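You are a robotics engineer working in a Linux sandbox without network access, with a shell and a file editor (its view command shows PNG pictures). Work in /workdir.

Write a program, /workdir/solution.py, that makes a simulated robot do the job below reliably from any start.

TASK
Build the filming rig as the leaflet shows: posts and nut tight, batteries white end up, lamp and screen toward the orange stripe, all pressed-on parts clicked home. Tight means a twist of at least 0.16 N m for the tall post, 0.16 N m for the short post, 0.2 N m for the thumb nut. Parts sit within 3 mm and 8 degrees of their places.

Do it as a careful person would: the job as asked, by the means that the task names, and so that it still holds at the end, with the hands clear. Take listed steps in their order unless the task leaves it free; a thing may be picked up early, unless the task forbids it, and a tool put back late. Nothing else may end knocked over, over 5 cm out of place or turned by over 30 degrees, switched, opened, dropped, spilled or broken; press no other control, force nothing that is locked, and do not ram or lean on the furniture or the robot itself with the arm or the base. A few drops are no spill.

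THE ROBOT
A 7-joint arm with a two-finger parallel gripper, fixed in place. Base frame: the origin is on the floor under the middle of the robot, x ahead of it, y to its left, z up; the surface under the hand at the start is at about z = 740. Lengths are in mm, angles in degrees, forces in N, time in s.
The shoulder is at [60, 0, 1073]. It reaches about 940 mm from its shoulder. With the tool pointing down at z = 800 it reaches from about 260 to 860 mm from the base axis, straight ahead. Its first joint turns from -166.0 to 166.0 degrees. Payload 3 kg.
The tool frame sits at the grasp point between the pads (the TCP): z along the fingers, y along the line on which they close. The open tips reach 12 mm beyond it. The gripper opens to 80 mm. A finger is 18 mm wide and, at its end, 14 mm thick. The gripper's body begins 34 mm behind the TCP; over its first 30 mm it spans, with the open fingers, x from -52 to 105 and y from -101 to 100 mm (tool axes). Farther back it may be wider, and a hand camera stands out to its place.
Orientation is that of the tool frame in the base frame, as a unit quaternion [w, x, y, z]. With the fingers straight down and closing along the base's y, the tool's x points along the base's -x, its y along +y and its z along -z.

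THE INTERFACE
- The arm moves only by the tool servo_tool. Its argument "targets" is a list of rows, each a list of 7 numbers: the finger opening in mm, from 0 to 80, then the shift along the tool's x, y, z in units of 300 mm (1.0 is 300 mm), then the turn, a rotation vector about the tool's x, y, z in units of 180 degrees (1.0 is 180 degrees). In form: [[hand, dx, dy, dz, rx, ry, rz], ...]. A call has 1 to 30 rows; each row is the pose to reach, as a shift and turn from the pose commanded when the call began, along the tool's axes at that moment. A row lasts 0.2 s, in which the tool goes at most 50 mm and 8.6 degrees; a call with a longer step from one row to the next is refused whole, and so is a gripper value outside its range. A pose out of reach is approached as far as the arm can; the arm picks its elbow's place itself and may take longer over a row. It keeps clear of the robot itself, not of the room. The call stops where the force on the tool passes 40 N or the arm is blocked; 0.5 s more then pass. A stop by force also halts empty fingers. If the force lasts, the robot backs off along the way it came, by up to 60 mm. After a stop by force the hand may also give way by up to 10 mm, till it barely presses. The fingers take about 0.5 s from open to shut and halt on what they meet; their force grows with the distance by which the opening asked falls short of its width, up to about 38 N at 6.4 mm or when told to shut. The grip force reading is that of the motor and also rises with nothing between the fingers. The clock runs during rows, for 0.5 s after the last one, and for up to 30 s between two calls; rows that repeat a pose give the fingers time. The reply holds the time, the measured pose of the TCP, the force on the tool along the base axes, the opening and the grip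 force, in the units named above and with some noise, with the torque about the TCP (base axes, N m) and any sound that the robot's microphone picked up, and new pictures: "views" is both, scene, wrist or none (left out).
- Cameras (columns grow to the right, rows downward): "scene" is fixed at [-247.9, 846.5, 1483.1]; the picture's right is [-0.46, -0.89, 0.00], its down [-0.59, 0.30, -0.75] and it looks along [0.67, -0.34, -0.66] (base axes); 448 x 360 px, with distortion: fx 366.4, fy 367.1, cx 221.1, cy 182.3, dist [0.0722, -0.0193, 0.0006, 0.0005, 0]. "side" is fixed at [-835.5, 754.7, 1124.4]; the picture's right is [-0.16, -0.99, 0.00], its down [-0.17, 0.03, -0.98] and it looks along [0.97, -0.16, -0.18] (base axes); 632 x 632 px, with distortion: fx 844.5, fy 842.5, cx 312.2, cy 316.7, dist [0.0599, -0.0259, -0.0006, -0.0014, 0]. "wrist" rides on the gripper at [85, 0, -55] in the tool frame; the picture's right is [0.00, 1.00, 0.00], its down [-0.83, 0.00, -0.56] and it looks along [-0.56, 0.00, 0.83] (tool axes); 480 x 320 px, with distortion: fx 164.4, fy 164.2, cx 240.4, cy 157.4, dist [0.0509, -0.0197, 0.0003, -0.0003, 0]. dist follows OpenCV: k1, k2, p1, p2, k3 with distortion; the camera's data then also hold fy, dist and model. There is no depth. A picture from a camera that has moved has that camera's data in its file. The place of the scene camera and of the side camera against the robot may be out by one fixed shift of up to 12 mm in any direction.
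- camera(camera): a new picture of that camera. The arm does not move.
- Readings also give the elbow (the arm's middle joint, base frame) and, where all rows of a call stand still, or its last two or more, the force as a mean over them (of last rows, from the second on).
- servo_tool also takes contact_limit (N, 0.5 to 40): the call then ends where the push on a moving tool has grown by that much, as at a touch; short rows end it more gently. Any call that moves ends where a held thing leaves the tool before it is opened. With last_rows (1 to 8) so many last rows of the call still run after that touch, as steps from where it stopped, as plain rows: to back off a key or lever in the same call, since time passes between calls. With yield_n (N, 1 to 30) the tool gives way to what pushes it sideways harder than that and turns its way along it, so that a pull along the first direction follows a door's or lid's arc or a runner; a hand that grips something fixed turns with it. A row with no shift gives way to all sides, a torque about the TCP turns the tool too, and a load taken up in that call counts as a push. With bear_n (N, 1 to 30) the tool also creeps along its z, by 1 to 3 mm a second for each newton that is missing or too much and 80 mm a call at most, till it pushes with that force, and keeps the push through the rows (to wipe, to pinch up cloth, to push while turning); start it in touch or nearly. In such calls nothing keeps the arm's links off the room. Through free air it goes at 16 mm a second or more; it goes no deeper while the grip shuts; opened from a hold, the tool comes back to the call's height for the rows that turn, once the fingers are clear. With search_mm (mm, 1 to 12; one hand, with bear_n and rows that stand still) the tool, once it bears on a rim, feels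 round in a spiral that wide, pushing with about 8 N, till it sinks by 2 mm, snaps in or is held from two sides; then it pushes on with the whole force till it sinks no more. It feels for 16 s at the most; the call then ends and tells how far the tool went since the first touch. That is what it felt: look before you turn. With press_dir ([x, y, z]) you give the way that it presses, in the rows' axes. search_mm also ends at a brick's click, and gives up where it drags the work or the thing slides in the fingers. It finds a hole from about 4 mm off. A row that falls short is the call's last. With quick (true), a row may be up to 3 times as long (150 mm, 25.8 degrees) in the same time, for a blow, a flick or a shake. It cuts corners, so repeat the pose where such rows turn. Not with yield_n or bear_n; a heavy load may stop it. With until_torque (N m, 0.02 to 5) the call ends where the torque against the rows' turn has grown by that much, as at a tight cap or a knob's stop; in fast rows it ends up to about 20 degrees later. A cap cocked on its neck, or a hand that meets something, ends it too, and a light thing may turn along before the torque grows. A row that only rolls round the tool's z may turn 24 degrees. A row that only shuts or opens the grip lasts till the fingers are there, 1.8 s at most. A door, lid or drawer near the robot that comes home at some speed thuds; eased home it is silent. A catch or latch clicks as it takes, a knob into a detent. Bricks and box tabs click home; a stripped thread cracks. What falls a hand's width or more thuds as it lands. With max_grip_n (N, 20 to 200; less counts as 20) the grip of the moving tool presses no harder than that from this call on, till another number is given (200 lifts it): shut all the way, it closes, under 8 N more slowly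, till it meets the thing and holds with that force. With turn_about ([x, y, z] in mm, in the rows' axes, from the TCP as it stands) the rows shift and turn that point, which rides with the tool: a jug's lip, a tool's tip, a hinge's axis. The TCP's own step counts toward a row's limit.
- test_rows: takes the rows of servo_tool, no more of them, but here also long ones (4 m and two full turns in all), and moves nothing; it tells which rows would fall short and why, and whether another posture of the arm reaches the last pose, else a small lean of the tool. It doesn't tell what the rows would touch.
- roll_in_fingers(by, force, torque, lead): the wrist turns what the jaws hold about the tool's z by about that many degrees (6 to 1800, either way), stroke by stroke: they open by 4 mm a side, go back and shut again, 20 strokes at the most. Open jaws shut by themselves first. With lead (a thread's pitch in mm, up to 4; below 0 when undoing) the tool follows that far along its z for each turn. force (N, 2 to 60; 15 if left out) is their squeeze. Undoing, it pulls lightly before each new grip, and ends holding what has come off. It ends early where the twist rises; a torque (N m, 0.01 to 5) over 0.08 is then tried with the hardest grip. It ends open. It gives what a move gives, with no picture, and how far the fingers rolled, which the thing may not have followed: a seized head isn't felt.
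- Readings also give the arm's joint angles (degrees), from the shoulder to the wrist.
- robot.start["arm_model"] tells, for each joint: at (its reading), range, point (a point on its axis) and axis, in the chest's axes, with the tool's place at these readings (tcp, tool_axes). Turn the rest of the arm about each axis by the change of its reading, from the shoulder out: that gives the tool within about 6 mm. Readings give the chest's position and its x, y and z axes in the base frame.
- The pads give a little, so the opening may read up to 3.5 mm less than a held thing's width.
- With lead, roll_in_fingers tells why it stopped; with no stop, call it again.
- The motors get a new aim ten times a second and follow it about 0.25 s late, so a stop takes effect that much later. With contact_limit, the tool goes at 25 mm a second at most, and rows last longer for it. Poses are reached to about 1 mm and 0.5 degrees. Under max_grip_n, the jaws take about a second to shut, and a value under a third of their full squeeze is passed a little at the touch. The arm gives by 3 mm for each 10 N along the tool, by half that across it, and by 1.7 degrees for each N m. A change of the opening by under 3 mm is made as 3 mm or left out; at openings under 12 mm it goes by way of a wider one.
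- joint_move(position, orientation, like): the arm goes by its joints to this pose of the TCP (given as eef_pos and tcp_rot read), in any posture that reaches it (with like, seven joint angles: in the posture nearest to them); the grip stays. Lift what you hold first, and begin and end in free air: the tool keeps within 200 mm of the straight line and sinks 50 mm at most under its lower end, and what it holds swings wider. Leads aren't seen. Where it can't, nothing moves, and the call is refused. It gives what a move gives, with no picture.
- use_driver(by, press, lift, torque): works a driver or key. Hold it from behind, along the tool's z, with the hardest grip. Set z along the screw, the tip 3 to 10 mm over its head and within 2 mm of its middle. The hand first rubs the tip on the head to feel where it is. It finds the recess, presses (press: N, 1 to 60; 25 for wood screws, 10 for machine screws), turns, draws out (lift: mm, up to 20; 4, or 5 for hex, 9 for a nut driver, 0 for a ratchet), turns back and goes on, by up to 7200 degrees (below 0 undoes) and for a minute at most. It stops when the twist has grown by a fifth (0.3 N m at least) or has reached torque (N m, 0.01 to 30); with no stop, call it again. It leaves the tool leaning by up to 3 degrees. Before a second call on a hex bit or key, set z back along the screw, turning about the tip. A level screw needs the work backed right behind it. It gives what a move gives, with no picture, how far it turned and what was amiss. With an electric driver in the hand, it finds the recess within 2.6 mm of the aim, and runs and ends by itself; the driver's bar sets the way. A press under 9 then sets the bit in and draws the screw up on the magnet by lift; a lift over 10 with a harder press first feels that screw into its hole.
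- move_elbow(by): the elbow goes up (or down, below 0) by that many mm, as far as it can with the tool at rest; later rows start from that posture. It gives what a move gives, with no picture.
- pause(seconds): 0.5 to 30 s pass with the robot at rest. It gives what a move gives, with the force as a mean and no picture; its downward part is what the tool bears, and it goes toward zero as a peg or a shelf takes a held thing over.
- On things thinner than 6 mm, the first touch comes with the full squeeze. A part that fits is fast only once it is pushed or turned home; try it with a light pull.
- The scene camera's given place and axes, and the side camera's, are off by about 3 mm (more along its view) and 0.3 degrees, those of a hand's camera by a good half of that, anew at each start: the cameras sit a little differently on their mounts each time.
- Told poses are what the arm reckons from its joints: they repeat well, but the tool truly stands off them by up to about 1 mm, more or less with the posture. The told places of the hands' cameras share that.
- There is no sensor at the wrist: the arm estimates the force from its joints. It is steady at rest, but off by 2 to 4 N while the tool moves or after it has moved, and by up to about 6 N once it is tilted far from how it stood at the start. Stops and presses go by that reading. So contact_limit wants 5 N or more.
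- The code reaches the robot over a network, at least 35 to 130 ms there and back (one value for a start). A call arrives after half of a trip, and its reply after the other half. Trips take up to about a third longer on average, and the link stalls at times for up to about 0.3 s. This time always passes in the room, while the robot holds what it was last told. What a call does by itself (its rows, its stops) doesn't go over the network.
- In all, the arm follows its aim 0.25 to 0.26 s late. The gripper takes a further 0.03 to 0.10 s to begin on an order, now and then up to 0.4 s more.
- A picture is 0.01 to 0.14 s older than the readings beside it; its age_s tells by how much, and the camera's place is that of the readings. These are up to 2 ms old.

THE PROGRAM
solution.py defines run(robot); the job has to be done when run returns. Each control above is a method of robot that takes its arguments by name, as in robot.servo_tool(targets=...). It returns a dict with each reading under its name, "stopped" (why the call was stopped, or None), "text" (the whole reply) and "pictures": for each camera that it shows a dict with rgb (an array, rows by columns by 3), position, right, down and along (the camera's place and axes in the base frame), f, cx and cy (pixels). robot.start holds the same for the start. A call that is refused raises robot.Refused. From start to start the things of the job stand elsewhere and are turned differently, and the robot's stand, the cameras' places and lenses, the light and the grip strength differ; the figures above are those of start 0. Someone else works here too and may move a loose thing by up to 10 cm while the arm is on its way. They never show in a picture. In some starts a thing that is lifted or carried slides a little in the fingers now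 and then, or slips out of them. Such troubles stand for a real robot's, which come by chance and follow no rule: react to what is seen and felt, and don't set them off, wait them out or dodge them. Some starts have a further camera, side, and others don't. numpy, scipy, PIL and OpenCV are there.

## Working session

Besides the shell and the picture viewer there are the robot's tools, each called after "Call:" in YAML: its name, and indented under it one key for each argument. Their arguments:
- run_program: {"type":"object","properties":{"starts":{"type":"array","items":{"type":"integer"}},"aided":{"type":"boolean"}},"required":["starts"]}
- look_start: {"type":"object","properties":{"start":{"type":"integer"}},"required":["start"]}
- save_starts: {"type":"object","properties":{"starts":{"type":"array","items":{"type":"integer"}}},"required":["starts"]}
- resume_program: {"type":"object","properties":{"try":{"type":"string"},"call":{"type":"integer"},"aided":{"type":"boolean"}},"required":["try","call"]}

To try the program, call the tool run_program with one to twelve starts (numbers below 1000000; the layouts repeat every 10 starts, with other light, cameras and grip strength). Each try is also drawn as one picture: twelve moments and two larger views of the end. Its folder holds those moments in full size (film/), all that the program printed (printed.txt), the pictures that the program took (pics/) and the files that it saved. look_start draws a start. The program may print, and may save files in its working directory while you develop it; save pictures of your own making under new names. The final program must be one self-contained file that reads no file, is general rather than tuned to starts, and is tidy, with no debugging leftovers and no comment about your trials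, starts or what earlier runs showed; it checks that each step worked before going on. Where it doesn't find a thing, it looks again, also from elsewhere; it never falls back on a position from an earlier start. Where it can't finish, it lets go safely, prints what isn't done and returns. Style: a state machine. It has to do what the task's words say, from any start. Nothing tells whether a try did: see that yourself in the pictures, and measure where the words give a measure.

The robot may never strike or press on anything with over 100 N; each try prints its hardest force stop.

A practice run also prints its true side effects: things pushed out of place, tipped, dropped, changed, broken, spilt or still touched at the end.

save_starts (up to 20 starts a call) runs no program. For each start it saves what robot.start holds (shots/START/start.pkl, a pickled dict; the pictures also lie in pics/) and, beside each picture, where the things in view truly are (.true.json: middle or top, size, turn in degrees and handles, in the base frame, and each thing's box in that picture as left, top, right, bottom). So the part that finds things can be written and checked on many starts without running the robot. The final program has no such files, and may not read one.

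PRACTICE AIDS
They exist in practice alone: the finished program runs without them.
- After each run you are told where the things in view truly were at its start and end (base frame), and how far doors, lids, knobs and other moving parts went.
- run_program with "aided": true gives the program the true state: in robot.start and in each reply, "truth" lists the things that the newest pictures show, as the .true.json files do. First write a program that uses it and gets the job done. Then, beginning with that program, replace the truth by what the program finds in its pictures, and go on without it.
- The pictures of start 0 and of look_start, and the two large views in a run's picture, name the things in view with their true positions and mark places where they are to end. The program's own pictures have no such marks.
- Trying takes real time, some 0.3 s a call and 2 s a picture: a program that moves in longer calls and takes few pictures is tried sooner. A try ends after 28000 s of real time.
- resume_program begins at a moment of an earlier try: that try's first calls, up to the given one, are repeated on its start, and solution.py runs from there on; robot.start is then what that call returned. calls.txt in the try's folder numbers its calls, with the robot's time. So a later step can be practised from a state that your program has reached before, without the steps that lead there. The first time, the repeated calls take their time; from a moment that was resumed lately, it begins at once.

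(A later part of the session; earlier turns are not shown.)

```bash
cd /workdir; cat src/h_planner.py
```

```text
# ---------------------------------------------------------------- planning

HOVER = 34  # how far back from a grasp the hand takes its last look
BLOCKED = 25  # the cost of having to move a loose part out of the way first
LEANS = (0, 8, -8, 15, -15, 22, -22, 30, -30)
FAR_LEANS = (*LEANS, 38, -38, 46, -46, 54, -54)
DEEP_LEANS = [lean for lean in FAR_LEANS if abs(lean) > 20]  # at these the tips get well over a part's near edge
WORK_SPOTS = [(*LAMP_STUD, 60), (*MIC_STUD, 40), (0, 30, 85)]  # where the hand must stand upright over the plate


class Kind(Enum):
    MOUNT = "mount"
    PARK = "set aside"
    TURN = "turn upright"
    DRAG = "draw nearer"
    PUSH = "push back"
    NUDGE = "draw into the open"


@dataclass
class Move:
    kind: Kind
    name: str
    grip: Grip
    grasp: np.ndarray  # the tool in the thing's frame
    goal: np.ndarray
    costs: Counter  # by cause; a thing in the way is named

    @property
    def cost(self):
        return self.costs.total()

    def resembles(self, other):
        return (self.kind, self.name) == (other.kind, other.name) and np.allclose(self.grasp, other.grasp, atol=0.3)


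def dragged(place, handle, shift, radius):
    """The places of a thing that swings freely behind the handle it is drawn by; radius is that of its footing."""
    places, count = [], int(np.linalg.norm(shift) / 15) + 2
    for _ in range(count):
        arm, step = (apply(place, handle) - place[:3, 3]) * (1, 1, 0), shift / count
        spin = np.degrees(np.cross(arm, step)[2] / (radius ** 2 + arm @ arm))
        place = upright(*(place[:3, 3] + step + arm - turn(Z, spin) @ arm), yaw_of(place) + spin)
        places.append(place)
    return places


def sample(items, count):
    """At most count of the items, chosen at random."""
    return [items[k] for k in np.random.default_rng().permutation(len(items))[:count]]


def cheapest(options, count=None):
    """The cheapest of the possible options, each of which begins with its costs."""
    return sorted((option for option in options if option[0].total() < np.inf), key=lambda o: o[0].total())[:count]


def turns_left(name, place):
    """How often a part that lies like this must be turned before it stands."""
    x, y, z = place[2, :3]
    direct = any(grip.across in (None, "x" if abs(y) > abs(x) else "y") for grip in TURNING_GRIPS[name])
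    return 0 if z > 0.85 else 1 if z > -0.3 and direct else 2


@lru_cache(None)
def landings(name, heading=0):
    """The poses in which a part can be let go on a table at height 0, each with the rest that it then falls into.

    A round part is taken to have its line at that heading level.
    """
    shape, found = SHAPES[name], []
    spins = (-heading, 180 - heading) if name in ROUND else (0,)
    for rest, spin in itertools.product(rests(name), spins):
        size = np.ptp(apply(rest, shape.corners), axis=0)
        steepest = 0.45 * np.degrees(np.arctan(size[:2].min() / size[2]))
        tilts = [axis * tilt for axis in (X, Y) for tilt in (-16, -8, 8, 16) if abs(tilt) < steepest]
        found += [(shape.laid(turn(tilt, 1) @ rest[:3, :3] @ turn(Z, spin)), rest) for tilt in (0 * X, *tilts)]
    return found


class Planner:
    """Chooses how to take each thing and where to put it, within reach and clear of all else."""

    def __init__(self, arm, bench):
        self.arm, self.bench = arm, bench
        self.failed = []  # moves that ended in trouble
        self.drawn = {name: np.eye(4) for name in LOOSE}  # how far each thing has been slid, in its own frame

    def home(self, name):
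        """Where a thing would stand if the robot had not slid it."""
        return self.bench.places[name] @ inverse(self.drawn[name])

    def crowding(self, gaps, margin):
        """The costs of passing things by these gaps; under margin, a thing is in the way."""
        return Counter({name: max(margin + 5 - gap, 0) if gap >= margin
                        else BLOCKED if self.bench.is_loose(name) else np.inf for name, gap in gaps.items()})

    def handling(self, name, place, grip, grasp, ignore=()):
        """The costs of having the hand at a thing: of coming to it, gripping it and rising."""
        tool = place @ grasp
        spare = self.arm.spare_reach(tool)
        if spare < 6:
            return Counter(reach=np.inf)
        approach = [backed(tool, length) for length in (0, HOVER / 2, HOVER)]
        gaps = self.bench.hand_gaps(approach + [raised(tool, 20), raised(tool, 45)], grip.opening, [name, *ignore])
        gaps["itself"] = gap_between(hand_shape(round(grip.opening)), approach, SHAPES[name], place)
        costs = self.crowding(gaps, 1.2)
        if np.inf not in costs.values():
            costs |= self.crowding(self.bench.gaps(WRIST, [pose(self.arm.wrist(tool))]), 0)
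            costs |= self.crowding(self.bench.hand_gaps([tool], grip.width, [name, *ignore]), 1.2)
        return costs + Counter(reach=(30 - spare) / 5, lean=np.linalg.norm(attitude(tool)[1]) / 6,
                               roll=abs(self.arm.roll(tool)) / 120)

    def transfers(self, kind, name, goals, leans):
        """The ways to pick up a part and bring it to one of the goals."""
        place, step = self.bench.places[name], STEPS[name]
        above = step.rest if kind is Kind.MOUNT and step.joint != "snap" else 0
        for (rank, grip), lean in itertools.product(enumerate(step.grips), leans):
            grasps = grip.grasps([lean])
            picks = cheapest((self.handling(name, place, grip, grasp), grasp) for grasp in grasps)
            for (costs, grasp), goal in itertools.product(picks[:1] if name in ROUND else picks, goals):
                for spun in [goal @ other @ inverse(grasp) for other in grasps] if name in ROUND else [goal]:
                    yield Move(kind, name, grip, grasp, spun,
                               costs + self.handling(name, raised(spun, above), grip, grasp) + Counter(grip=2 * rank))

    def mounts(self, name):
        return self.transfers(Kind.MOUNT, name, self.bench.seats(name), LEANS)

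    def free_spots(self, name, size, avoid=(), margin=0):
        """Points with bare table for size round them, and for margin more toward the points to avoid; nearest first."""
        bench, here = self.bench, self.bench.places[name][:3, 3]
        spots = [self.arm.spot(self.arm.bearing(here) + side, radius, bench.table)
                 for radius in range(480, 750, 20) for side in np.arange(-50, 50, 2.5)]
        disc = (size + 12) * np.array([direction(side) * share for side in range(0, 360, 30) for share in (0, 0.5, 1)])
        taken = []
        for spot in sorted(spots, key=lambda spot: np.linalg.norm(spot - here)):
            if (all(np.hypot(*np.subtract(spot, point)[:2]) > margin + size for point in avoid)
                    and all(np.linalg.norm(spot - other) > 50 for other in taken) and bench.is_bare(spot + disc).all()
                    and self.room_at(spot, name) > size + NEAR):
                taken.append(spot)
                yield spot

    def room_at(self, spot, name):
        """How far other things than this one are from a spot on the table."""
        above = spot + np.outer((10, 60), Z)
        return min(shape.gap(apply(inverse(place), above)).min() for shape, place in self.bench.others([name]))

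    def parkings(self, name, avoid=(), margin=0):
        """The ways to set a standing part on bare table near at hand, at least margin from the points to avoid."""
        place, shape = self.bench.places[name], SHAPES[name]
        spots = self.free_spots(name, np.hypot(*np.maximum(-shape.low, shape.high)[:2]), avoid, margin)
        yaw = yaw_of(place) - self.arm.bearing(place[:3, 3])
        goals = (upright(*spot, self.arm.bearing(spot) + yaw) for spot in spots)
        goals = itertools.islice((goal for goal in goals if distance(goal, place) > 50), 2)
        return self.transfers(Kind.PARK, name, list(goals), FAR_LEANS)

    def fallen_holds(self, name):
        """The costs, grips and grasps, from all sides, that keep the hand above what a fallen part lies on."""
        place = self.bench.places[name]
        floor = max((apply(place, SHAPES[name].cloud)[:, 2]).min(), self.bench.table) + 2.4
        for grip in TURNING_GRIPS[name]:
            lever = np.linalg.norm(grip.point - SHAPES[name].middle)
            grasps = np.array(grip.grasps(np.arange(0, 360, 7.5)))
            skews, descents = np.abs((place @ grasps)[:, 2, 1]), -(place @ grasps)[:, 2, 2]
            usable = (skews < min(skews.min() + 0.02, 0.45)) & (descents > 0.25)
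            for grasp, descent in zip(grasps[usable], descents[usable]):
                least = max(floor - lowest(hand_shape(round(grip.opening)), place @ grasp), 0) / descent
                for short in [short for short in (least, 5, 9) if least <= short < 12]:
                    yield Counter(grip=short / 3 + lever / 15), grip, backed(grasp, short)

    def turning_holds(self, name):
        """The holds on a fallen part, each with a pose in which the hand can then let it go on a table."""
        place = self.bench.places[name]
        for costs, grip, grasp in sample(list(self.fallen_holds(name)), 500):
            for landing, rest in landings(name, round(angle_of(grasp[:3, 1])) if name in ROUND else 0):
                tool = landing @ grasp
                if abs(tool[2, 1]) < 0.05 and tool[2, 2] < -0.25 and lowest(hand_shape(round(grip.opening)), tool) > 2:
                    tilt = np.degrees(np.linalg.norm(landing[2, :3] - rest[2, :3]))
                    strain = 8 * (1 + tool[2, 2]) ** 2 + 8 * (1 + (place @ grasp)[2, 2]) ** 2
                    added = Counter(turns=35 * turns_left(name, rest), tilt=tilt / 3, strain=strain)
                    yield costs + added, grip, grasp, landing

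    def turnings(self, name, avoid=(), margin=0):
        """The ways to pick up a fallen part and set it down upright, or at least nearer to that."""
        arm, place, picks = self.arm, self.bench.places[name], []
        for _, alike in itertools.groupby(cheapest(self.turning_holds(name)), lambda hold: hold[0]["turns"]):
            picks += cheapest(((costs + self.handling(name, place, grip, grasp), grip, grasp, landing)
                               for costs, grip, grasp, landing in sample(list(alike), 200)), 5)
        spots = sorted(itertools.islice(self.free_spots(name, SHAPES[name].radius, avoid, margin), 25),
                       key=lambda spot: max(arm.radius(spot) - 580, 0) / 3 - min(self.room_at(spot, name), 140))
        for costs, grip, grasp, landing in cheapest(picks, 10):
            for spot, yaw in itertools.product(spots[:3], range(0, 360, 30)):
                goal = upright(*spot, yaw) @ shifted(landing, -apply(landing, SHAPES[name].middle) * (1, 1, 0))
                next_up = goal[:3, 0 if turns_left(name, goal) == 2 else 2]
                askew = 20 * (1 + direction(arm.bearing(spot)) @ next_up) * (name in IN_SLOTS)
                yield Move(Kind.TURN, name, grip, grasp, goal,
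                           costs + self.handling(name, goal, grip, grasp) + Counter(askew=askew))

    def fallen_mounts(self, name):
        """The ways to bring a fallen flat part straight to its seat."""
        place = self.bench.places[name]
        for (costs, grip, grasp), goal in itertools.product(self.fallen_holds(name), self.bench.seats(name)):
            if grasp[2, 2] < -0.4:
                yield Move(Kind.MOUNT, name, grip, grasp, goal,
                           costs + self.handling(name, place, grip, grasp) + self.handling(name, goal, grip, grasp))

    def nudges(self, name):
        """The ways to draw a part that cannot be gripped into the open, with the shut fingers pressed on it."""
        bench, place, shape = self.bench, self.bench.places[name], SHAPES[name]
        top, holds = bench.surface(apply(place, shape.middles[:1]))[0], []
        for roll, lean in itertools.product(range(-90, 181, 15), (0, 20, -20, 40, -40, 55, -55)):
            tool = tool_at(top, self.arm.bearing(top) + roll, lean)
            corners = apply(tool, hand_shape(0).corners)
            tip = corners[corners[:, 2] < corners[:, 2].min() + 0.1].mean(0)
            grasp = inverse(place) @ shifted(tool, top + 5 * Z - tip)
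            holds.append((self.handling(name, place, FINGERTIPS, grasp), grasp))

        def cramp(spot):
            return max(self.arm.radius(spot) - 650, 0) / 2 + max(90 - self.room_at((*spot[:2], bench.table), name), 0)

        for side, length in itertools.product(range(0, 360, 20), (30, 60, 90)):
            shift = direction(side) * length
            way = line(place, shifted(place, shift), 10)
            rubs = min(bench.gaps(shape, [raised(at, 3) for at in way], [name]).values())
            rolls = np.linalg.norm(np.cross(place[:3, 2], direction(side))) * (name in ROUND)
            if cramp(top + shift) < cramp(top) - 10 and rubs > -1:
                for costs, grasp in cheapest(holds, 8):
                    gaps = bench.hand_gaps([at @ grasp for at in way], 0, [name])
                    yield Move(Kind.NUDGE, name, FINGERTIPS, grasp, way[-1], costs + self.crowding(gaps, 3)
                               + Counter(cramp=cramp(top + shift), way=length / 10, rolls=20 * rolls))

    def spare_reach(self, name, place):
        """How well the work on a thing, or on what it carries, would lie within reach if it stood at place."""
        if name == "plate":
            return min(map(self.arm.spare_upright, apply(place, WORK_SPOTS)))
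        if name == "block":
            return min(self.spare_reach(item, place @ IN_BLOCK[item]) for item in self.bench.group(name)[1:])
        return self.arm.spare_upright(apply(place, STEPS[name].grips[0].point))

    def handles(self, name):
        """The grips to draw a thing by, each with the part that it takes; and the radius of the thing's footing."""
        if name == "plate":
            return [(post, STEPS[post].grips[0]) if self.bench.bases.get(post) == name else (name, grip)
                    for post, grip in STUD_GRIPS.items()], 130
        if name == "block":
            return [(item, STEPS[item].grips[0]) for item in self.bench.group(name)[1:] if item not in IN_SLOTS], 75
        return [(name, grip) for grip in NEAR_GRIPS.get(name, ())], 1e3

    def drags(self, name):
        """The ways to draw a thing over the table till it lies within reach."""
        bench, place, group = self.bench, self.bench.places[name], self.bench.group(name)
        handles, footing = self.handles(name)
        lack = 26 - self.spare_reach(name, place)
        for part, grip in handles:
            leans = DEEP_LEANS if name in NEAR_GRIPS else FAR_LEANS if part == name else LEANS
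            holds = [(self.handling(part, bench.places[part], grip, grasp), bench.places[part] @ grasp)
                     for grasp in grip.grasps(leans)]
            for (costs, tool), side in itertools.product(cheapest(holds, 3), range(-60, 61, 10)):
                handle, heading = apply(inverse(place), tool[:3, 3]), -direction(self.arm.bearing(tool[:3, 3]) + side)
                ways = [(dragged(place, handle, heading * length, footing), length) for length in range(15, 230, 10)]
                way, length = min(ways, key=lambda pair: self.shortfall(name, pair[0][-1]) + pair[1] / 30)
                if self.shortfall(name, way[-1]) < 0.7 * lack:
                    tools = line(tool, shifted(tool, heading * length), 20)
                    yield Move(Kind.DRAG, name, grip, inverse(place) @ tool, shifted(place, heading * length),
                               costs + self.crowding(bench.hand_gaps(tools, grip.opening, group), 2.5)
                               + self.crowding(bench.gaps(SHAPES[name], way[1:], group), 5)
                               + Counter(way=(length / 30) ** 2, lack=self.shortfall(name, way[-1]),
                                         spin=abs(wrap(yaw_of(way[-1]) - yaw_of(place))) / 1.5))

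    def shortfall(self, name, place):
        """How far a place falls short of being within easy reach and, for the plate, of being near its home."""
        astray = distance(place, self.home(name)) - 44 if name == "plate" else 0
        return max(26 - self.spare_reach(name, place), 0) + max(astray, 0) / 2

    def pushes(self):
        """The ways to push the block back to where it stood."""
        place, home = self.bench.places["block"], self.home("block")
        for grip, stance in itertools.product(PUSH_GRIPS, ((90, 0), (90, 15), (90, 30), (270, 0), (270, -20))):
            grasp = tool_at(grip.point, *stance)
            gaps = self.bench.hand_gaps([at @ grasp for at in line(place, home, 20)], grip.opening, ["block"])
            ends = self.handling("block", place, grip, grasp) + self.handling("block", home, grip, grasp)
            yield Move(Kind.PUSH, "block", grip, grasp, home, ends + self.crowding(gaps, 2.5))

    def best(self, moves, depth=2):
        """The cheapest of the moves, or the move that clears its way; None if there is none."""
        moves = sorted((move for move in moves if move.cost < np.inf),
                       key=lambda move: move.cost + 6 * sum(move.resembles(other) for other in self.failed))
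        tried = Counter()
        for move in moves:
            blocker = next((name for name, cost in move.costs.items() if name in STEPS and cost >= BLOCKED), None)
            if not blocker:
                return move
            tried[blocker] += 1
            if depth and tried[blocker] <= 2:
                place = self.bench.places[move.name]
                way = line(place, move.goal, 20) if move.kind in (Kind.DRAG, Kind.PUSH) else [move.goal]
                avoid = [at[:3, 3] for at in (place, *way)]
                clearing = self.aside(blocker, avoid, SHAPES[move.name].radius + 50, depth - 1)
                if clearing:
                    return clearing
        return None

    def aside(self, name, avoid=(), margin=0, depth=2):
        """The move that sets a loose part down elsewhere, or first draws it near enough for that."""
        if self.bench.stands(name):
            move = self.best(self.parkings(name, avoid, margin), depth) or self.best(self.drags(name), depth)
            if move:
                return move
        return self.best(self.turnings(name, avoid, margin), depth)

    def toward_mounting(self, name):
        """The next move that brings the part nearer to its place on the rig."""
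        for carrier in {"plate", self.bench.root(name)} - {name}:
            if self.spare_reach(carrier, self.bench.places[carrier]) < 13:
                move = self.best(self.drags(carrier))
                if move:
                    return move
        if not self.bench.stands(name):
            return (name in IN_SLOTS and self.best(self.fallen_mounts(name))
                    or self.best(self.turnings(name)) or self.best(self.nudges(name)))
        move = self.best(self.mounts(name))
        if move and move.kind is Kind.MOUNT:
            for other in self.hemmed_in(move):
                return self.aside(other, [move.goal[:3, 3]], 150) or move
        if not move and self.bench.is_loose(name):
            move = self.aside(name)
        return move

    def can_take(self, name):
        return any(self.handling(name, self.bench.places[name], grip, grasp).total() < np.inf
                   for grip in STEPS[name].grips for grasp in grip.grasps(LEANS))

    def hemmed_in(self, move):
        """The loose parts that can be taken now, but no longer once the move is made."""
        future = Planner(self.arm, copy.copy(self.bench))
        future.bench.places = {**self.bench.places, move.name: move.goal}
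        future.bench.bases = {**self.bench.bases, move.name: STEPS[move.name].base}
        return [name for name, place in future.bench.places.items() if future.bench.is_loose(name)
                and distance(place, move.goal) < 220 and not future.can_take(name) and self.can_take(name)]

    def screwing_arc(self, name):
        """The heading at which to begin a stroke, and how far the hand can turn from there."""
        grip = STEPS[name].grips[0]
        point, rolls = apply(self.bench.seat(name), grip.point), np.arange(ROLL_RANGE[1], ROLL_RANGE[0], -3)
        headings = self.arm.bearing(point) + rolls

        def is_clear(heading):
            return min(self.bench.hand_gaps([tool_at(point, heading)], grip.opening, [name]).values()) > 2.5

        runs = [list(run) for clear, run in itertools.groupby(headings, is_clear) if clear]
        run = max(runs, key=len, default=[0])
        if run[0] - run[-1] < 18:
            raise Trouble(f"there is no room to turn the {name}")
        spare = max(run[0] - run[-1] - 150, 0) / 2
        return run[0] - spare, run[0] - run[-1] - 2 * spare
```

```bash
cd /workdir; cat src/i_builder.py
```

```text
# ---------------------------------------------------------------- the job

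MOST_MOVES = 12  # toward any one part
MOST_TROUBLES = 6  # with any one part
SAG = 20  # the room under a carried part, in case it has slid down in the fingers
SEATING, TIGHTENING, TIGHT = 0.22, 0.36, 0.25  # the twists that find a thread's seat, tighten it and prove it (N m)


class State(Enum):
    SURVEY = auto()
    PLAN = auto()
    APPROACH = auto()
    GRIP = auto()
    SLIDE = auto()
    NUDGE = auto()
    CARRY = auto()
    SET_DOWN = auto()
    ALIGN = auto()
    INSERT = auto()
    PRESS = auto()
    RELEASE = auto()
    SCREW = auto()
    CHECK = auto()
    RECOVER = auto()
    PUT_BACK = auto()
    GIVE_UP_HOLD = auto()
    FINISH = auto()
    DONE = auto()


class Builder:
    """The state machine. Each state is the method of its name, which gives the next state or raises Trouble."""

    def __init__(self, robot):
        self.arm = Arm(robot)
        self.bench = Bench(self.arm.shoulder)
        self.pilot = Pilot(self.arm, self.bench)
        self.finder = Finder(self.arm, self.bench, self.pilot)
        self.planner = Planner(self.arm, self.bench)
        self.done = []
        self.given_up = set()  # missing things that are looked for again only when they are needed
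        self.moves, self.troubles = Counter(), Counter()
        self.move = None
        self.origin = None  # where the held part came from, and what carried it there

    @property
    def part(self):
        """The part whose turn it is."""
        return next((name for name in STEPS if name not in self.done), "block")

    def run(self, state=State.SURVEY):
        while state is not State.DONE:
            try:
                entering(self, state)  #dev
                state = getattr(self, state.name.lower())()
            except Exception as trouble:
                report(trouble)  #dev
                print(f"{self.part}, {state.name.lower()}: {trouble}")
                self.troubles[self.part] += 1
                self.planner.failed += [self.move] if self.move else []
                state = State.DONE if state is State.FINISH else State.RECOVER

    def survey(self):
        self.finder.survey()
        return State.PLAN

    def plan(self):
        bench, planner = self.bench, self.planner
        self.move = None
        needed = {"plate", "leaflet", self.part}
        if set(bench.missing) - self.given_up or needed - set(bench.places):
            self.finder.hunt()
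            self.given_up = set(bench.missing)
        if needed - set(bench.places):
            raise Trouble("not found: " + ", ".join(bench.missing))
        if self.part in STEPS:
            self.move = planner.toward_mounting(self.part)
        elif SHAPES["block"].travel(bench.places["block"], planner.home("block")) > 30:
            self.move = planner.best(planner.pushes())
        else:
            return State.FINISH
        self.moves[self.part] += 1
        if not self.move or self.moves[self.part] > MOST_MOVES:
            raise Trouble("no way to go on was found")
        log("MOVE", self.move.kind.name, self.move.name, self.move.grip.point, "lean %.0f" % np.linalg.norm(attitude(self.move.grasp)[1]), {k: round(float(v)) for k, v in self.move.costs.items() if v > 2})  #dev
        return State.APPROACH

    def approach(self):
        """Comes to the thing and makes sure that it, and all else in sight, still stands where it did."""
        move, bench, finder = self.move, self.bench, self.finder
        if move.name in IN_SLOTS and move.name in bench.bases:
            views = finder.views_of(move.name)
            if finder.refit(bench.root(move.name), views, 2):
                finder.refit(move.name, views, 18)
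        before, root = bench.places[move.name], bench.root(move.name)
        self.pilot.travel(backed(before @ move.grasp, HOVER), move.grip.opening)
        view = finder.look()
        astray = set(finder.vanished(view))
        if not finder.refit(root, [view]) or SHAPES[move.name].travel(before, bench.places[move.name]) > 10:
            astray.add(root)
        elif move.name in IN_SLOTS:
            finder.refit(move.name, [view], 3)
        for name in astray:
            finder.locate(name)
        if astray and self.moves[self.part] > MOST_MOVES / 3:
            self.planner.failed.append(move)
        return State.PLAN if astray else State.GRIP

    def grip(self):
        arm, move = self.arm, self.move
        tool = self.bench.places[move.name] @ move.grasp
        arm.settle(backed(tool, HOVER - 6))
        if arm.creep(tool, 4) > 3:
            raise Trouble(f"the fingers met something on their way to the {move.name}")
        if move.kind is Kind.NUDGE:
            return State.NUDGE
        if move.kind is not Kind.PUSH:
            arm.shut(move.grip.force)
            log("gripped", arm.width, (inverse(tool) @ arm.tool)[:3, 3].round(1), arm.force.round())  #dev
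            if not move.grip.fits(arm.width):
                raise Trouble(f"the fingers did not get the {move.name}")
        return State.SLIDE if move.kind in (Kind.DRAG, Kind.PUSH) else State.CARRY

    def slide(self):
        """Draws or pushes a thing over the table, and looks where it came to stand."""
        arm, bench, move = self.arm, self.bench, self.move
        place, start = bench.places[move.name], arm.tool
        lift = 2.0 if move.name in STEPS else 0.0
        lifted = raised(arm.aim, lift)
        arm.follow([lifted, *line(lifted, raised(move.goal @ move.grasp, lift), 6, 2)])
        log("slid", arm.reading["stopped"], arm.force.round(), arm.width)  #dev
        shift = (arm.tool[:3, 3] - start[:3, 3]) * (1, 1, 0)
        arm.follow([raised(arm.aim if move.kind is Kind.PUSH else arm.tool, -lift)])
        if move.kind is Kind.DRAG:
            reached = dragged(place, move.grasp[:3, 3], shift, self.planner.handles(move.name)[1])[-1]
        else:
            reached = shifted(move.goal, place[:3, 3] + shift - move.goal[:3, 3])
        bench.move(move.name, reached @ inverse(place))
        self.let_go()
        self.finder.locate(move.name)
        drawn = self.planner.drawn
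        drawn[move.name] = drawn[move.name] @ inverse(place) @ bench.places.get(move.name, reached)
        return State.PLAN

    def nudge(self):
        """Presses the fingertips on a part, draws it along, and looks how it has come to lie."""
        arm, move = self.arm, self.move
        shift = (move.goal - self.bench.places[move.name])[:3, 3]
        arm.creep(raised(arm.aim, -11), 1.5)
        arm.follow(line(arm.aim, raised(shifted(arm.aim, shift), -1.5), 4), contact_limit=25)
        self.rise(HOVER)
        self.finder.examine(move.name, move.goal)
        return State.PLAN

    def carry(self):
        arm, bench, move = self.arm, self.bench, self.move
        place = bench.places[move.name]
        slip = (inverse(place @ move.grasp) @ arm.tool)[:3, 3] * (1, 0, 1)
        self.origin = place, bench.bases.get(move.name)
        self.pilot.load = move.name, shifted(inverse(move.grasp), -slip)
        bench.forget(move.name)
        self.rise(30)
        self.check_hold()
        self.pilot.travel(self.tool_for(self.hover))
        self.check_hold()
        return State.ALIGN if move.kind is Kind.MOUNT else State.SET_DOWN

    @property
    def hover(self):
        """The place over its goal at which a carried part is looked at."""
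        move, step = self.move, STEPS[self.move.name]
        if move.kind is Kind.MOUNT:
            return self.beside(move.goal, 0, -step.shy, step.entry + SAG)
        return raised(move.goal, SAG)

    def beside(self, place, *shift):
        """The place, shifted along the plate's axes."""
        return shifted(place, self.bench.places["plate"][:3, :3] @ shift)

    def tool_for(self, place):
        return place @ inverse(self.pilot.load[1])

    def check_hold(self):
        if not self.move.grip.fits(self.arm.width):
            log("LOST", self.move.name, self.arm.width, self.arm.tool[:3, 3].round(), self.arm.reading.get("heard"))  #dev
            raise Trouble(f"the {self.move.name} left the fingers")

    def rise(self, height):
        self.arm.fly([self.arm.within_reach(tool) for tool in line(self.arm.aim, raised(self.arm.aim, height), 5)])

    def let_go(self):
        self.arm.hold(1, self.move.grip.opening)
        self.pilot.load = None
        self.arm.fly([self.arm.within_reach(tool) for tool in line(self.arm.aim, backed(self.arm.aim, HOVER), 10)])

    def lower(self, place, pecks=()):
        """Lowers the held part to a place, feeling for the way in if need be; tells whether it got there."""
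        arm, goal = self.arm, self.tool_for(place)

        def sinks():
            arm.creep(raised(arm.aim, min(goal[2, 3] - arm.aim[2, 3], 0)), 2.5)
            log("lowered", (inverse(place) @ arm.tool @ self.pilot.load[1])[:3, 3].round(1), arm.force.round())  #dev
            self.check_hold()
            return arm.tool[2, 3] - goal[2, 3] < 5.5

        if sinks():
            return True
        for peck in pecks:
            arm.follow([raised(arm.tool, 2.5)])
            arm.follow([self.tool_for(self.beside(place, *peck, arm.aim[2, 3] - goal[2, 3]))] * 2)
            if sinks():
                return True
        for width in () if pecks else (3, 5):
            arm.search(width)
            if sinks():
                return True
        return False

    def set_down(self):
        name, goal = self.move.name, self.move.goal
        self.finder.follow_slide(self.finder.look())
        self.arm.settle(self.tool_for(raised(goal, SAG - 4)))
        self.arm.creep(self.tool_for(raised(goal, -0.5 if self.move.kind is Kind.PARK else -3)), 1.5)
        self.check_hold()
        self.arm.follow([raised(self.arm.tool, 0.5)])
        self.bench.put(name, goal)
        self.let_go()
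        if self.move.kind is Kind.TURN:
            self.finder.examine(name, goal)
        return State.PLAN

    def align(self):
        """Over its seat, finds how the part lies in the fingers and where its base stands."""
        bench, move = self.bench, self.move
        base, view = STEPS[move.name].base, self.finder.look()
        self.finder.follow_slide(view)
        before = bench.places[base]
        if not self.finder.refit("plate", [view], 2):
            raise Trouble("the rig is not where it was")
        if base not in ROUND and base != "plate":
            self.finder.refit(base, [view], 0.7)
        move.goal = bench.places[base] @ inverse(before) @ move.goal
        return State.INSERT

    def insert(self):
        arm, move, step = self.arm, self.move, STEPS[self.move.name]
        for shy in sorted({step.shy, 0}, reverse=True):
            arm.settle(self.tool_for(self.beside(move.goal, 0, -shy, step.entry + 3)))
        if not self.lower(raised(move.goal, step.rest - 1), step.pecks):
            raise Trouble(f"the {move.name} did not go in")
        if move.name == "phone":
            error = (self.tool_for(move.goal) - arm.tool)[:3, 3] @ self.bench.places["plate"][:3, 0]
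            arm.follow([self.beside(arm.aim, error, 0, 0)] * 2)
        return State.PRESS if step.joint == "snap" else State.RELEASE

    def press(self):
        """Presses the part home; where it does not click, presses again a little to each side."""
        arm, snaps, seated = self.arm, self.arm.snaps, self.tool_for(self.move.goal)
        sunk = raised(arm.aim, seated[2, 3] - arm.aim[2, 3])
        for spot in (sunk, seated, *(shifted(seated, 1.6 * direction(side)) for side in range(0, 360, 60))):
            arm.follow(line(arm.aim, raised(spot, arm.aim[2, 3] - spot[2, 3]), 1))
            for depth in np.arange(3, 18, 2.0):
                arm.follow(line(arm.aim, raised(spot, -depth), 2))
                if arm.snaps > snaps or arm.force[2] > 26:
                    break
            log("pressed", depth, (inverse(self.move.goal) @ arm.tool @ self.pilot.load[1])[:3, 3].round(1), arm.force.round(), arm.reading.get("heard"))  #dev
            arm.follow([raised(arm.aim, arm.tool[2, 3] - arm.aim[2, 3])])
            if arm.snaps > snaps:
                return State.RELEASE
            arm.follow([raised(arm.aim, 1.5)])
        raise Trouble(f"the {self.move.name} did not click")

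    def release(self):
        name, step = self.move.name, STEPS[self.move.name]
        self.bench.put(name, self.bench.seat(name), step.base)
        if step.joint == "screw":
            self.arm.hold(1, self.move.grip.opening)
            self.pilot.load = None
            return State.SCREW
        self.let_go()
        return State.CHECK

    def screw(self):
        """Winds the part down stroke by stroke, until it stands up to a firm twist."""
        arm, name, step = self.arm, self.move.name, STEPS[self.move.name]
        grip, (heading, arc) = step.grips[0], self.planner.screwing_arc(name)
        point, turned, tight = apply(self.bench.seat(name), grip.point), 0, False
        if arm.tool[2, 2] > -0.998 or not 0 <= (heading - attitude(arm.tool)[0]) % 360 <= arc:
            self.let_go()
            self.pilot.travel(tool_at(point + HOVER * Z, heading), grip.opening)
            arm.settle(tool_at(point + HOVER * Z, heading))
            if arm.creep(tool_at(point + step.rest * Z, heading)) > 3:
                raise Trouble(f"the fingers met something on their way to the {name}")

        def stroke(degrees, force, torque):
            height = max(step.rest - turned * LEAD / 360, 0.5)
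            arm.fly(arm.sweep(arm.aim, tool_at(point + height * Z, heading)), grip.opening)
            rose = arm.wind(min(degrees, arc), force, torque)
            log("wound", round(turned), torque, arm.reading["fingers rolled"], rose) if rose or force > 30 else 0  #dev
            return rose

        while not tight:
            if turned > 360 * (step.rest + 4) / LEAD:
                raise Trouble(f"the {name} does not get tight")
            seated = stroke(arc, 30, SEATING)
            turned += arm.reading["fingers rolled"] + 20 * seated
            if seated or turned > 360 * (step.rest + 1) / LEAD:
                stroke(50, 60, TIGHTENING)
                stroke(50, 60, TIGHTENING)
                tight = stroke(30, 60, TIGHT)
        self.let_go()
        return State.CHECK

    def check(self):
        """Looks whether the part sits in its seat."""
        bench, name = self.bench, self.move.name
        views = self.finder.views_of(name)
        self.finder.refit("plate", views, 2)
        seat = bench.seat(name)
        starts = [(x, 0, 0, 0, 0, 0) for x in ((0, -7, 7, -14, 14) if name == "phone" else (0,))]
        fit = best_fit([(SHAPES[name], seat)], views, seat, (1.5, 1.5, 3, 0, 0, 0 if name in ROUND else 4),
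                       bench.others([name]), starts, (5, 3, 2, 1.5))
        log("CHECK", name, told(fit, seat, seat), off(name, fit.motion @ seat))  #dev
        error = inverse(seat) @ fit.motion @ seat
        if fit.evidence < FAINT:
            bench.mislay(name, seat[:3, 3])
            raise Trouble(f"the {name} is not in its seat")
        if STEPS[name].joint == "slot" and (error[2, 3] > 5 or name == "phone" and abs(error[0, 3]) > 2):
            bench.put(name, fit.motion @ seat, STEPS[name].base)
            raise Trouble(f"the {name} sits off its place")
        if name not in ROUND:
            bench.put(name, seat @ upright(*error[:2, 3], 0, yaw_of(error)), STEPS[name].base)
        self.done.append(name)
        return State.PLAN

    def recover(self):
        """After a trouble: tries a held part again or puts it back; else frees the hand and looks anew."""
        arm, bench, move, troubles = self.arm, self.bench, self.move, self.troubles[self.part]
        arm.aim = arm.tool
        if troubles > MOST_TROUBLES + 2 * bool(self.pilot.load):
            return State.FINISH
        if self.pilot.load and not move.grip.fits(arm.width):
            return State.GIVE_UP_HOLD
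        if self.pilot.load and (troubles % 2 == 0 or troubles > MOST_TROUBLES or move.kind is not Kind.MOUNT):
            return State.PUT_BACK
        if self.pilot.load:
            self.rise(SAG)
            self.pilot.travel(self.tool_for(self.hover))
            return State.ALIGN
        if "plate" not in bench.places and not self.done:
            return State.SURVEY
        if move:
            self.let_go()
        name = move.name if move else self.part
        for carrier in {"plate", bench.root(name)} & set(bench.places) - set(STEPS):
            self.finder.locate(carrier)
        if name in STEPS and name in bench.places:
            self.finder.examine(name, bench.places[name])
        return State.PLAN

    def put_back(self):
        """Returns the held part to where it came from, so that it can be taken anew."""
        name, (place, base) = self.move.name, self.origin
        entry = 18 if base == "block" else STEPS[name].entry if base else 0
        self.rise(SAG)
        self.pilot.travel(self.tool_for(raised(place, entry + SAG)))
        self.finder.follow_slide(self.finder.look())
        self.arm.creep(self.tool_for(raised(place, entry + 5 if base else -3)))
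        if base:
            self.lower(raised(place, -0.5))
        self.arm.follow([raised(self.arm.tool, 0.5)])
        self.bench.put(name, place, base)
        self.let_go()
        self.finder.locate("plate")
        self.finder.examine(name, place)
        return State.FINISH if self.troubles[self.part] > MOST_TROUBLES else State.PLAN

    def give_up_hold(self):
        """Frees the hand of a part that has slipped; one that is still caught somehow is first set down."""
        arm, name = self.arm, self.move.name
        if arm.width > 2:
            tool = self.tool_for(self.origin[0])
            if np.hypot(*(arm.tool - tool)[:2, 3]) > 5:
                self.pilot.travel(raised(tool, 70))
            arm.creep(tool)
        here = apply(arm.tool @ self.pilot.load[1], SHAPES[name].middle)
        back = self.origin[0][:3, 3] - here
        self.bench.mislay(name, here + unit(back) * min(np.linalg.norm(back) / 2, 60))
        self.let_go()
        self.rise(max(self.bench.table + 140 - arm.aim[2, 3], 1))
        return State.FINISH if self.troubles[self.part] > MOST_TROUBLES else State.PLAN

    def finish(self):
        """Tells how the job ended, sets down what the hand still holds and takes the hand clear."""
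        arm, left = self.arm, [name for name in STEPS if name not in self.done]
        print("Not done: " + ", ".join(left) if left else "The rig is built.")
        if self.pilot.load:
            arm.creep(raised(arm.aim, self.bench.table - arm.aim[2, 3]))
        if self.move:
            self.let_go()
        self.rise(max(self.bench.table + 300 - arm.aim[2, 3], 1))
        return State.DONE


def run(robot):
    Builder(robot).run()
```

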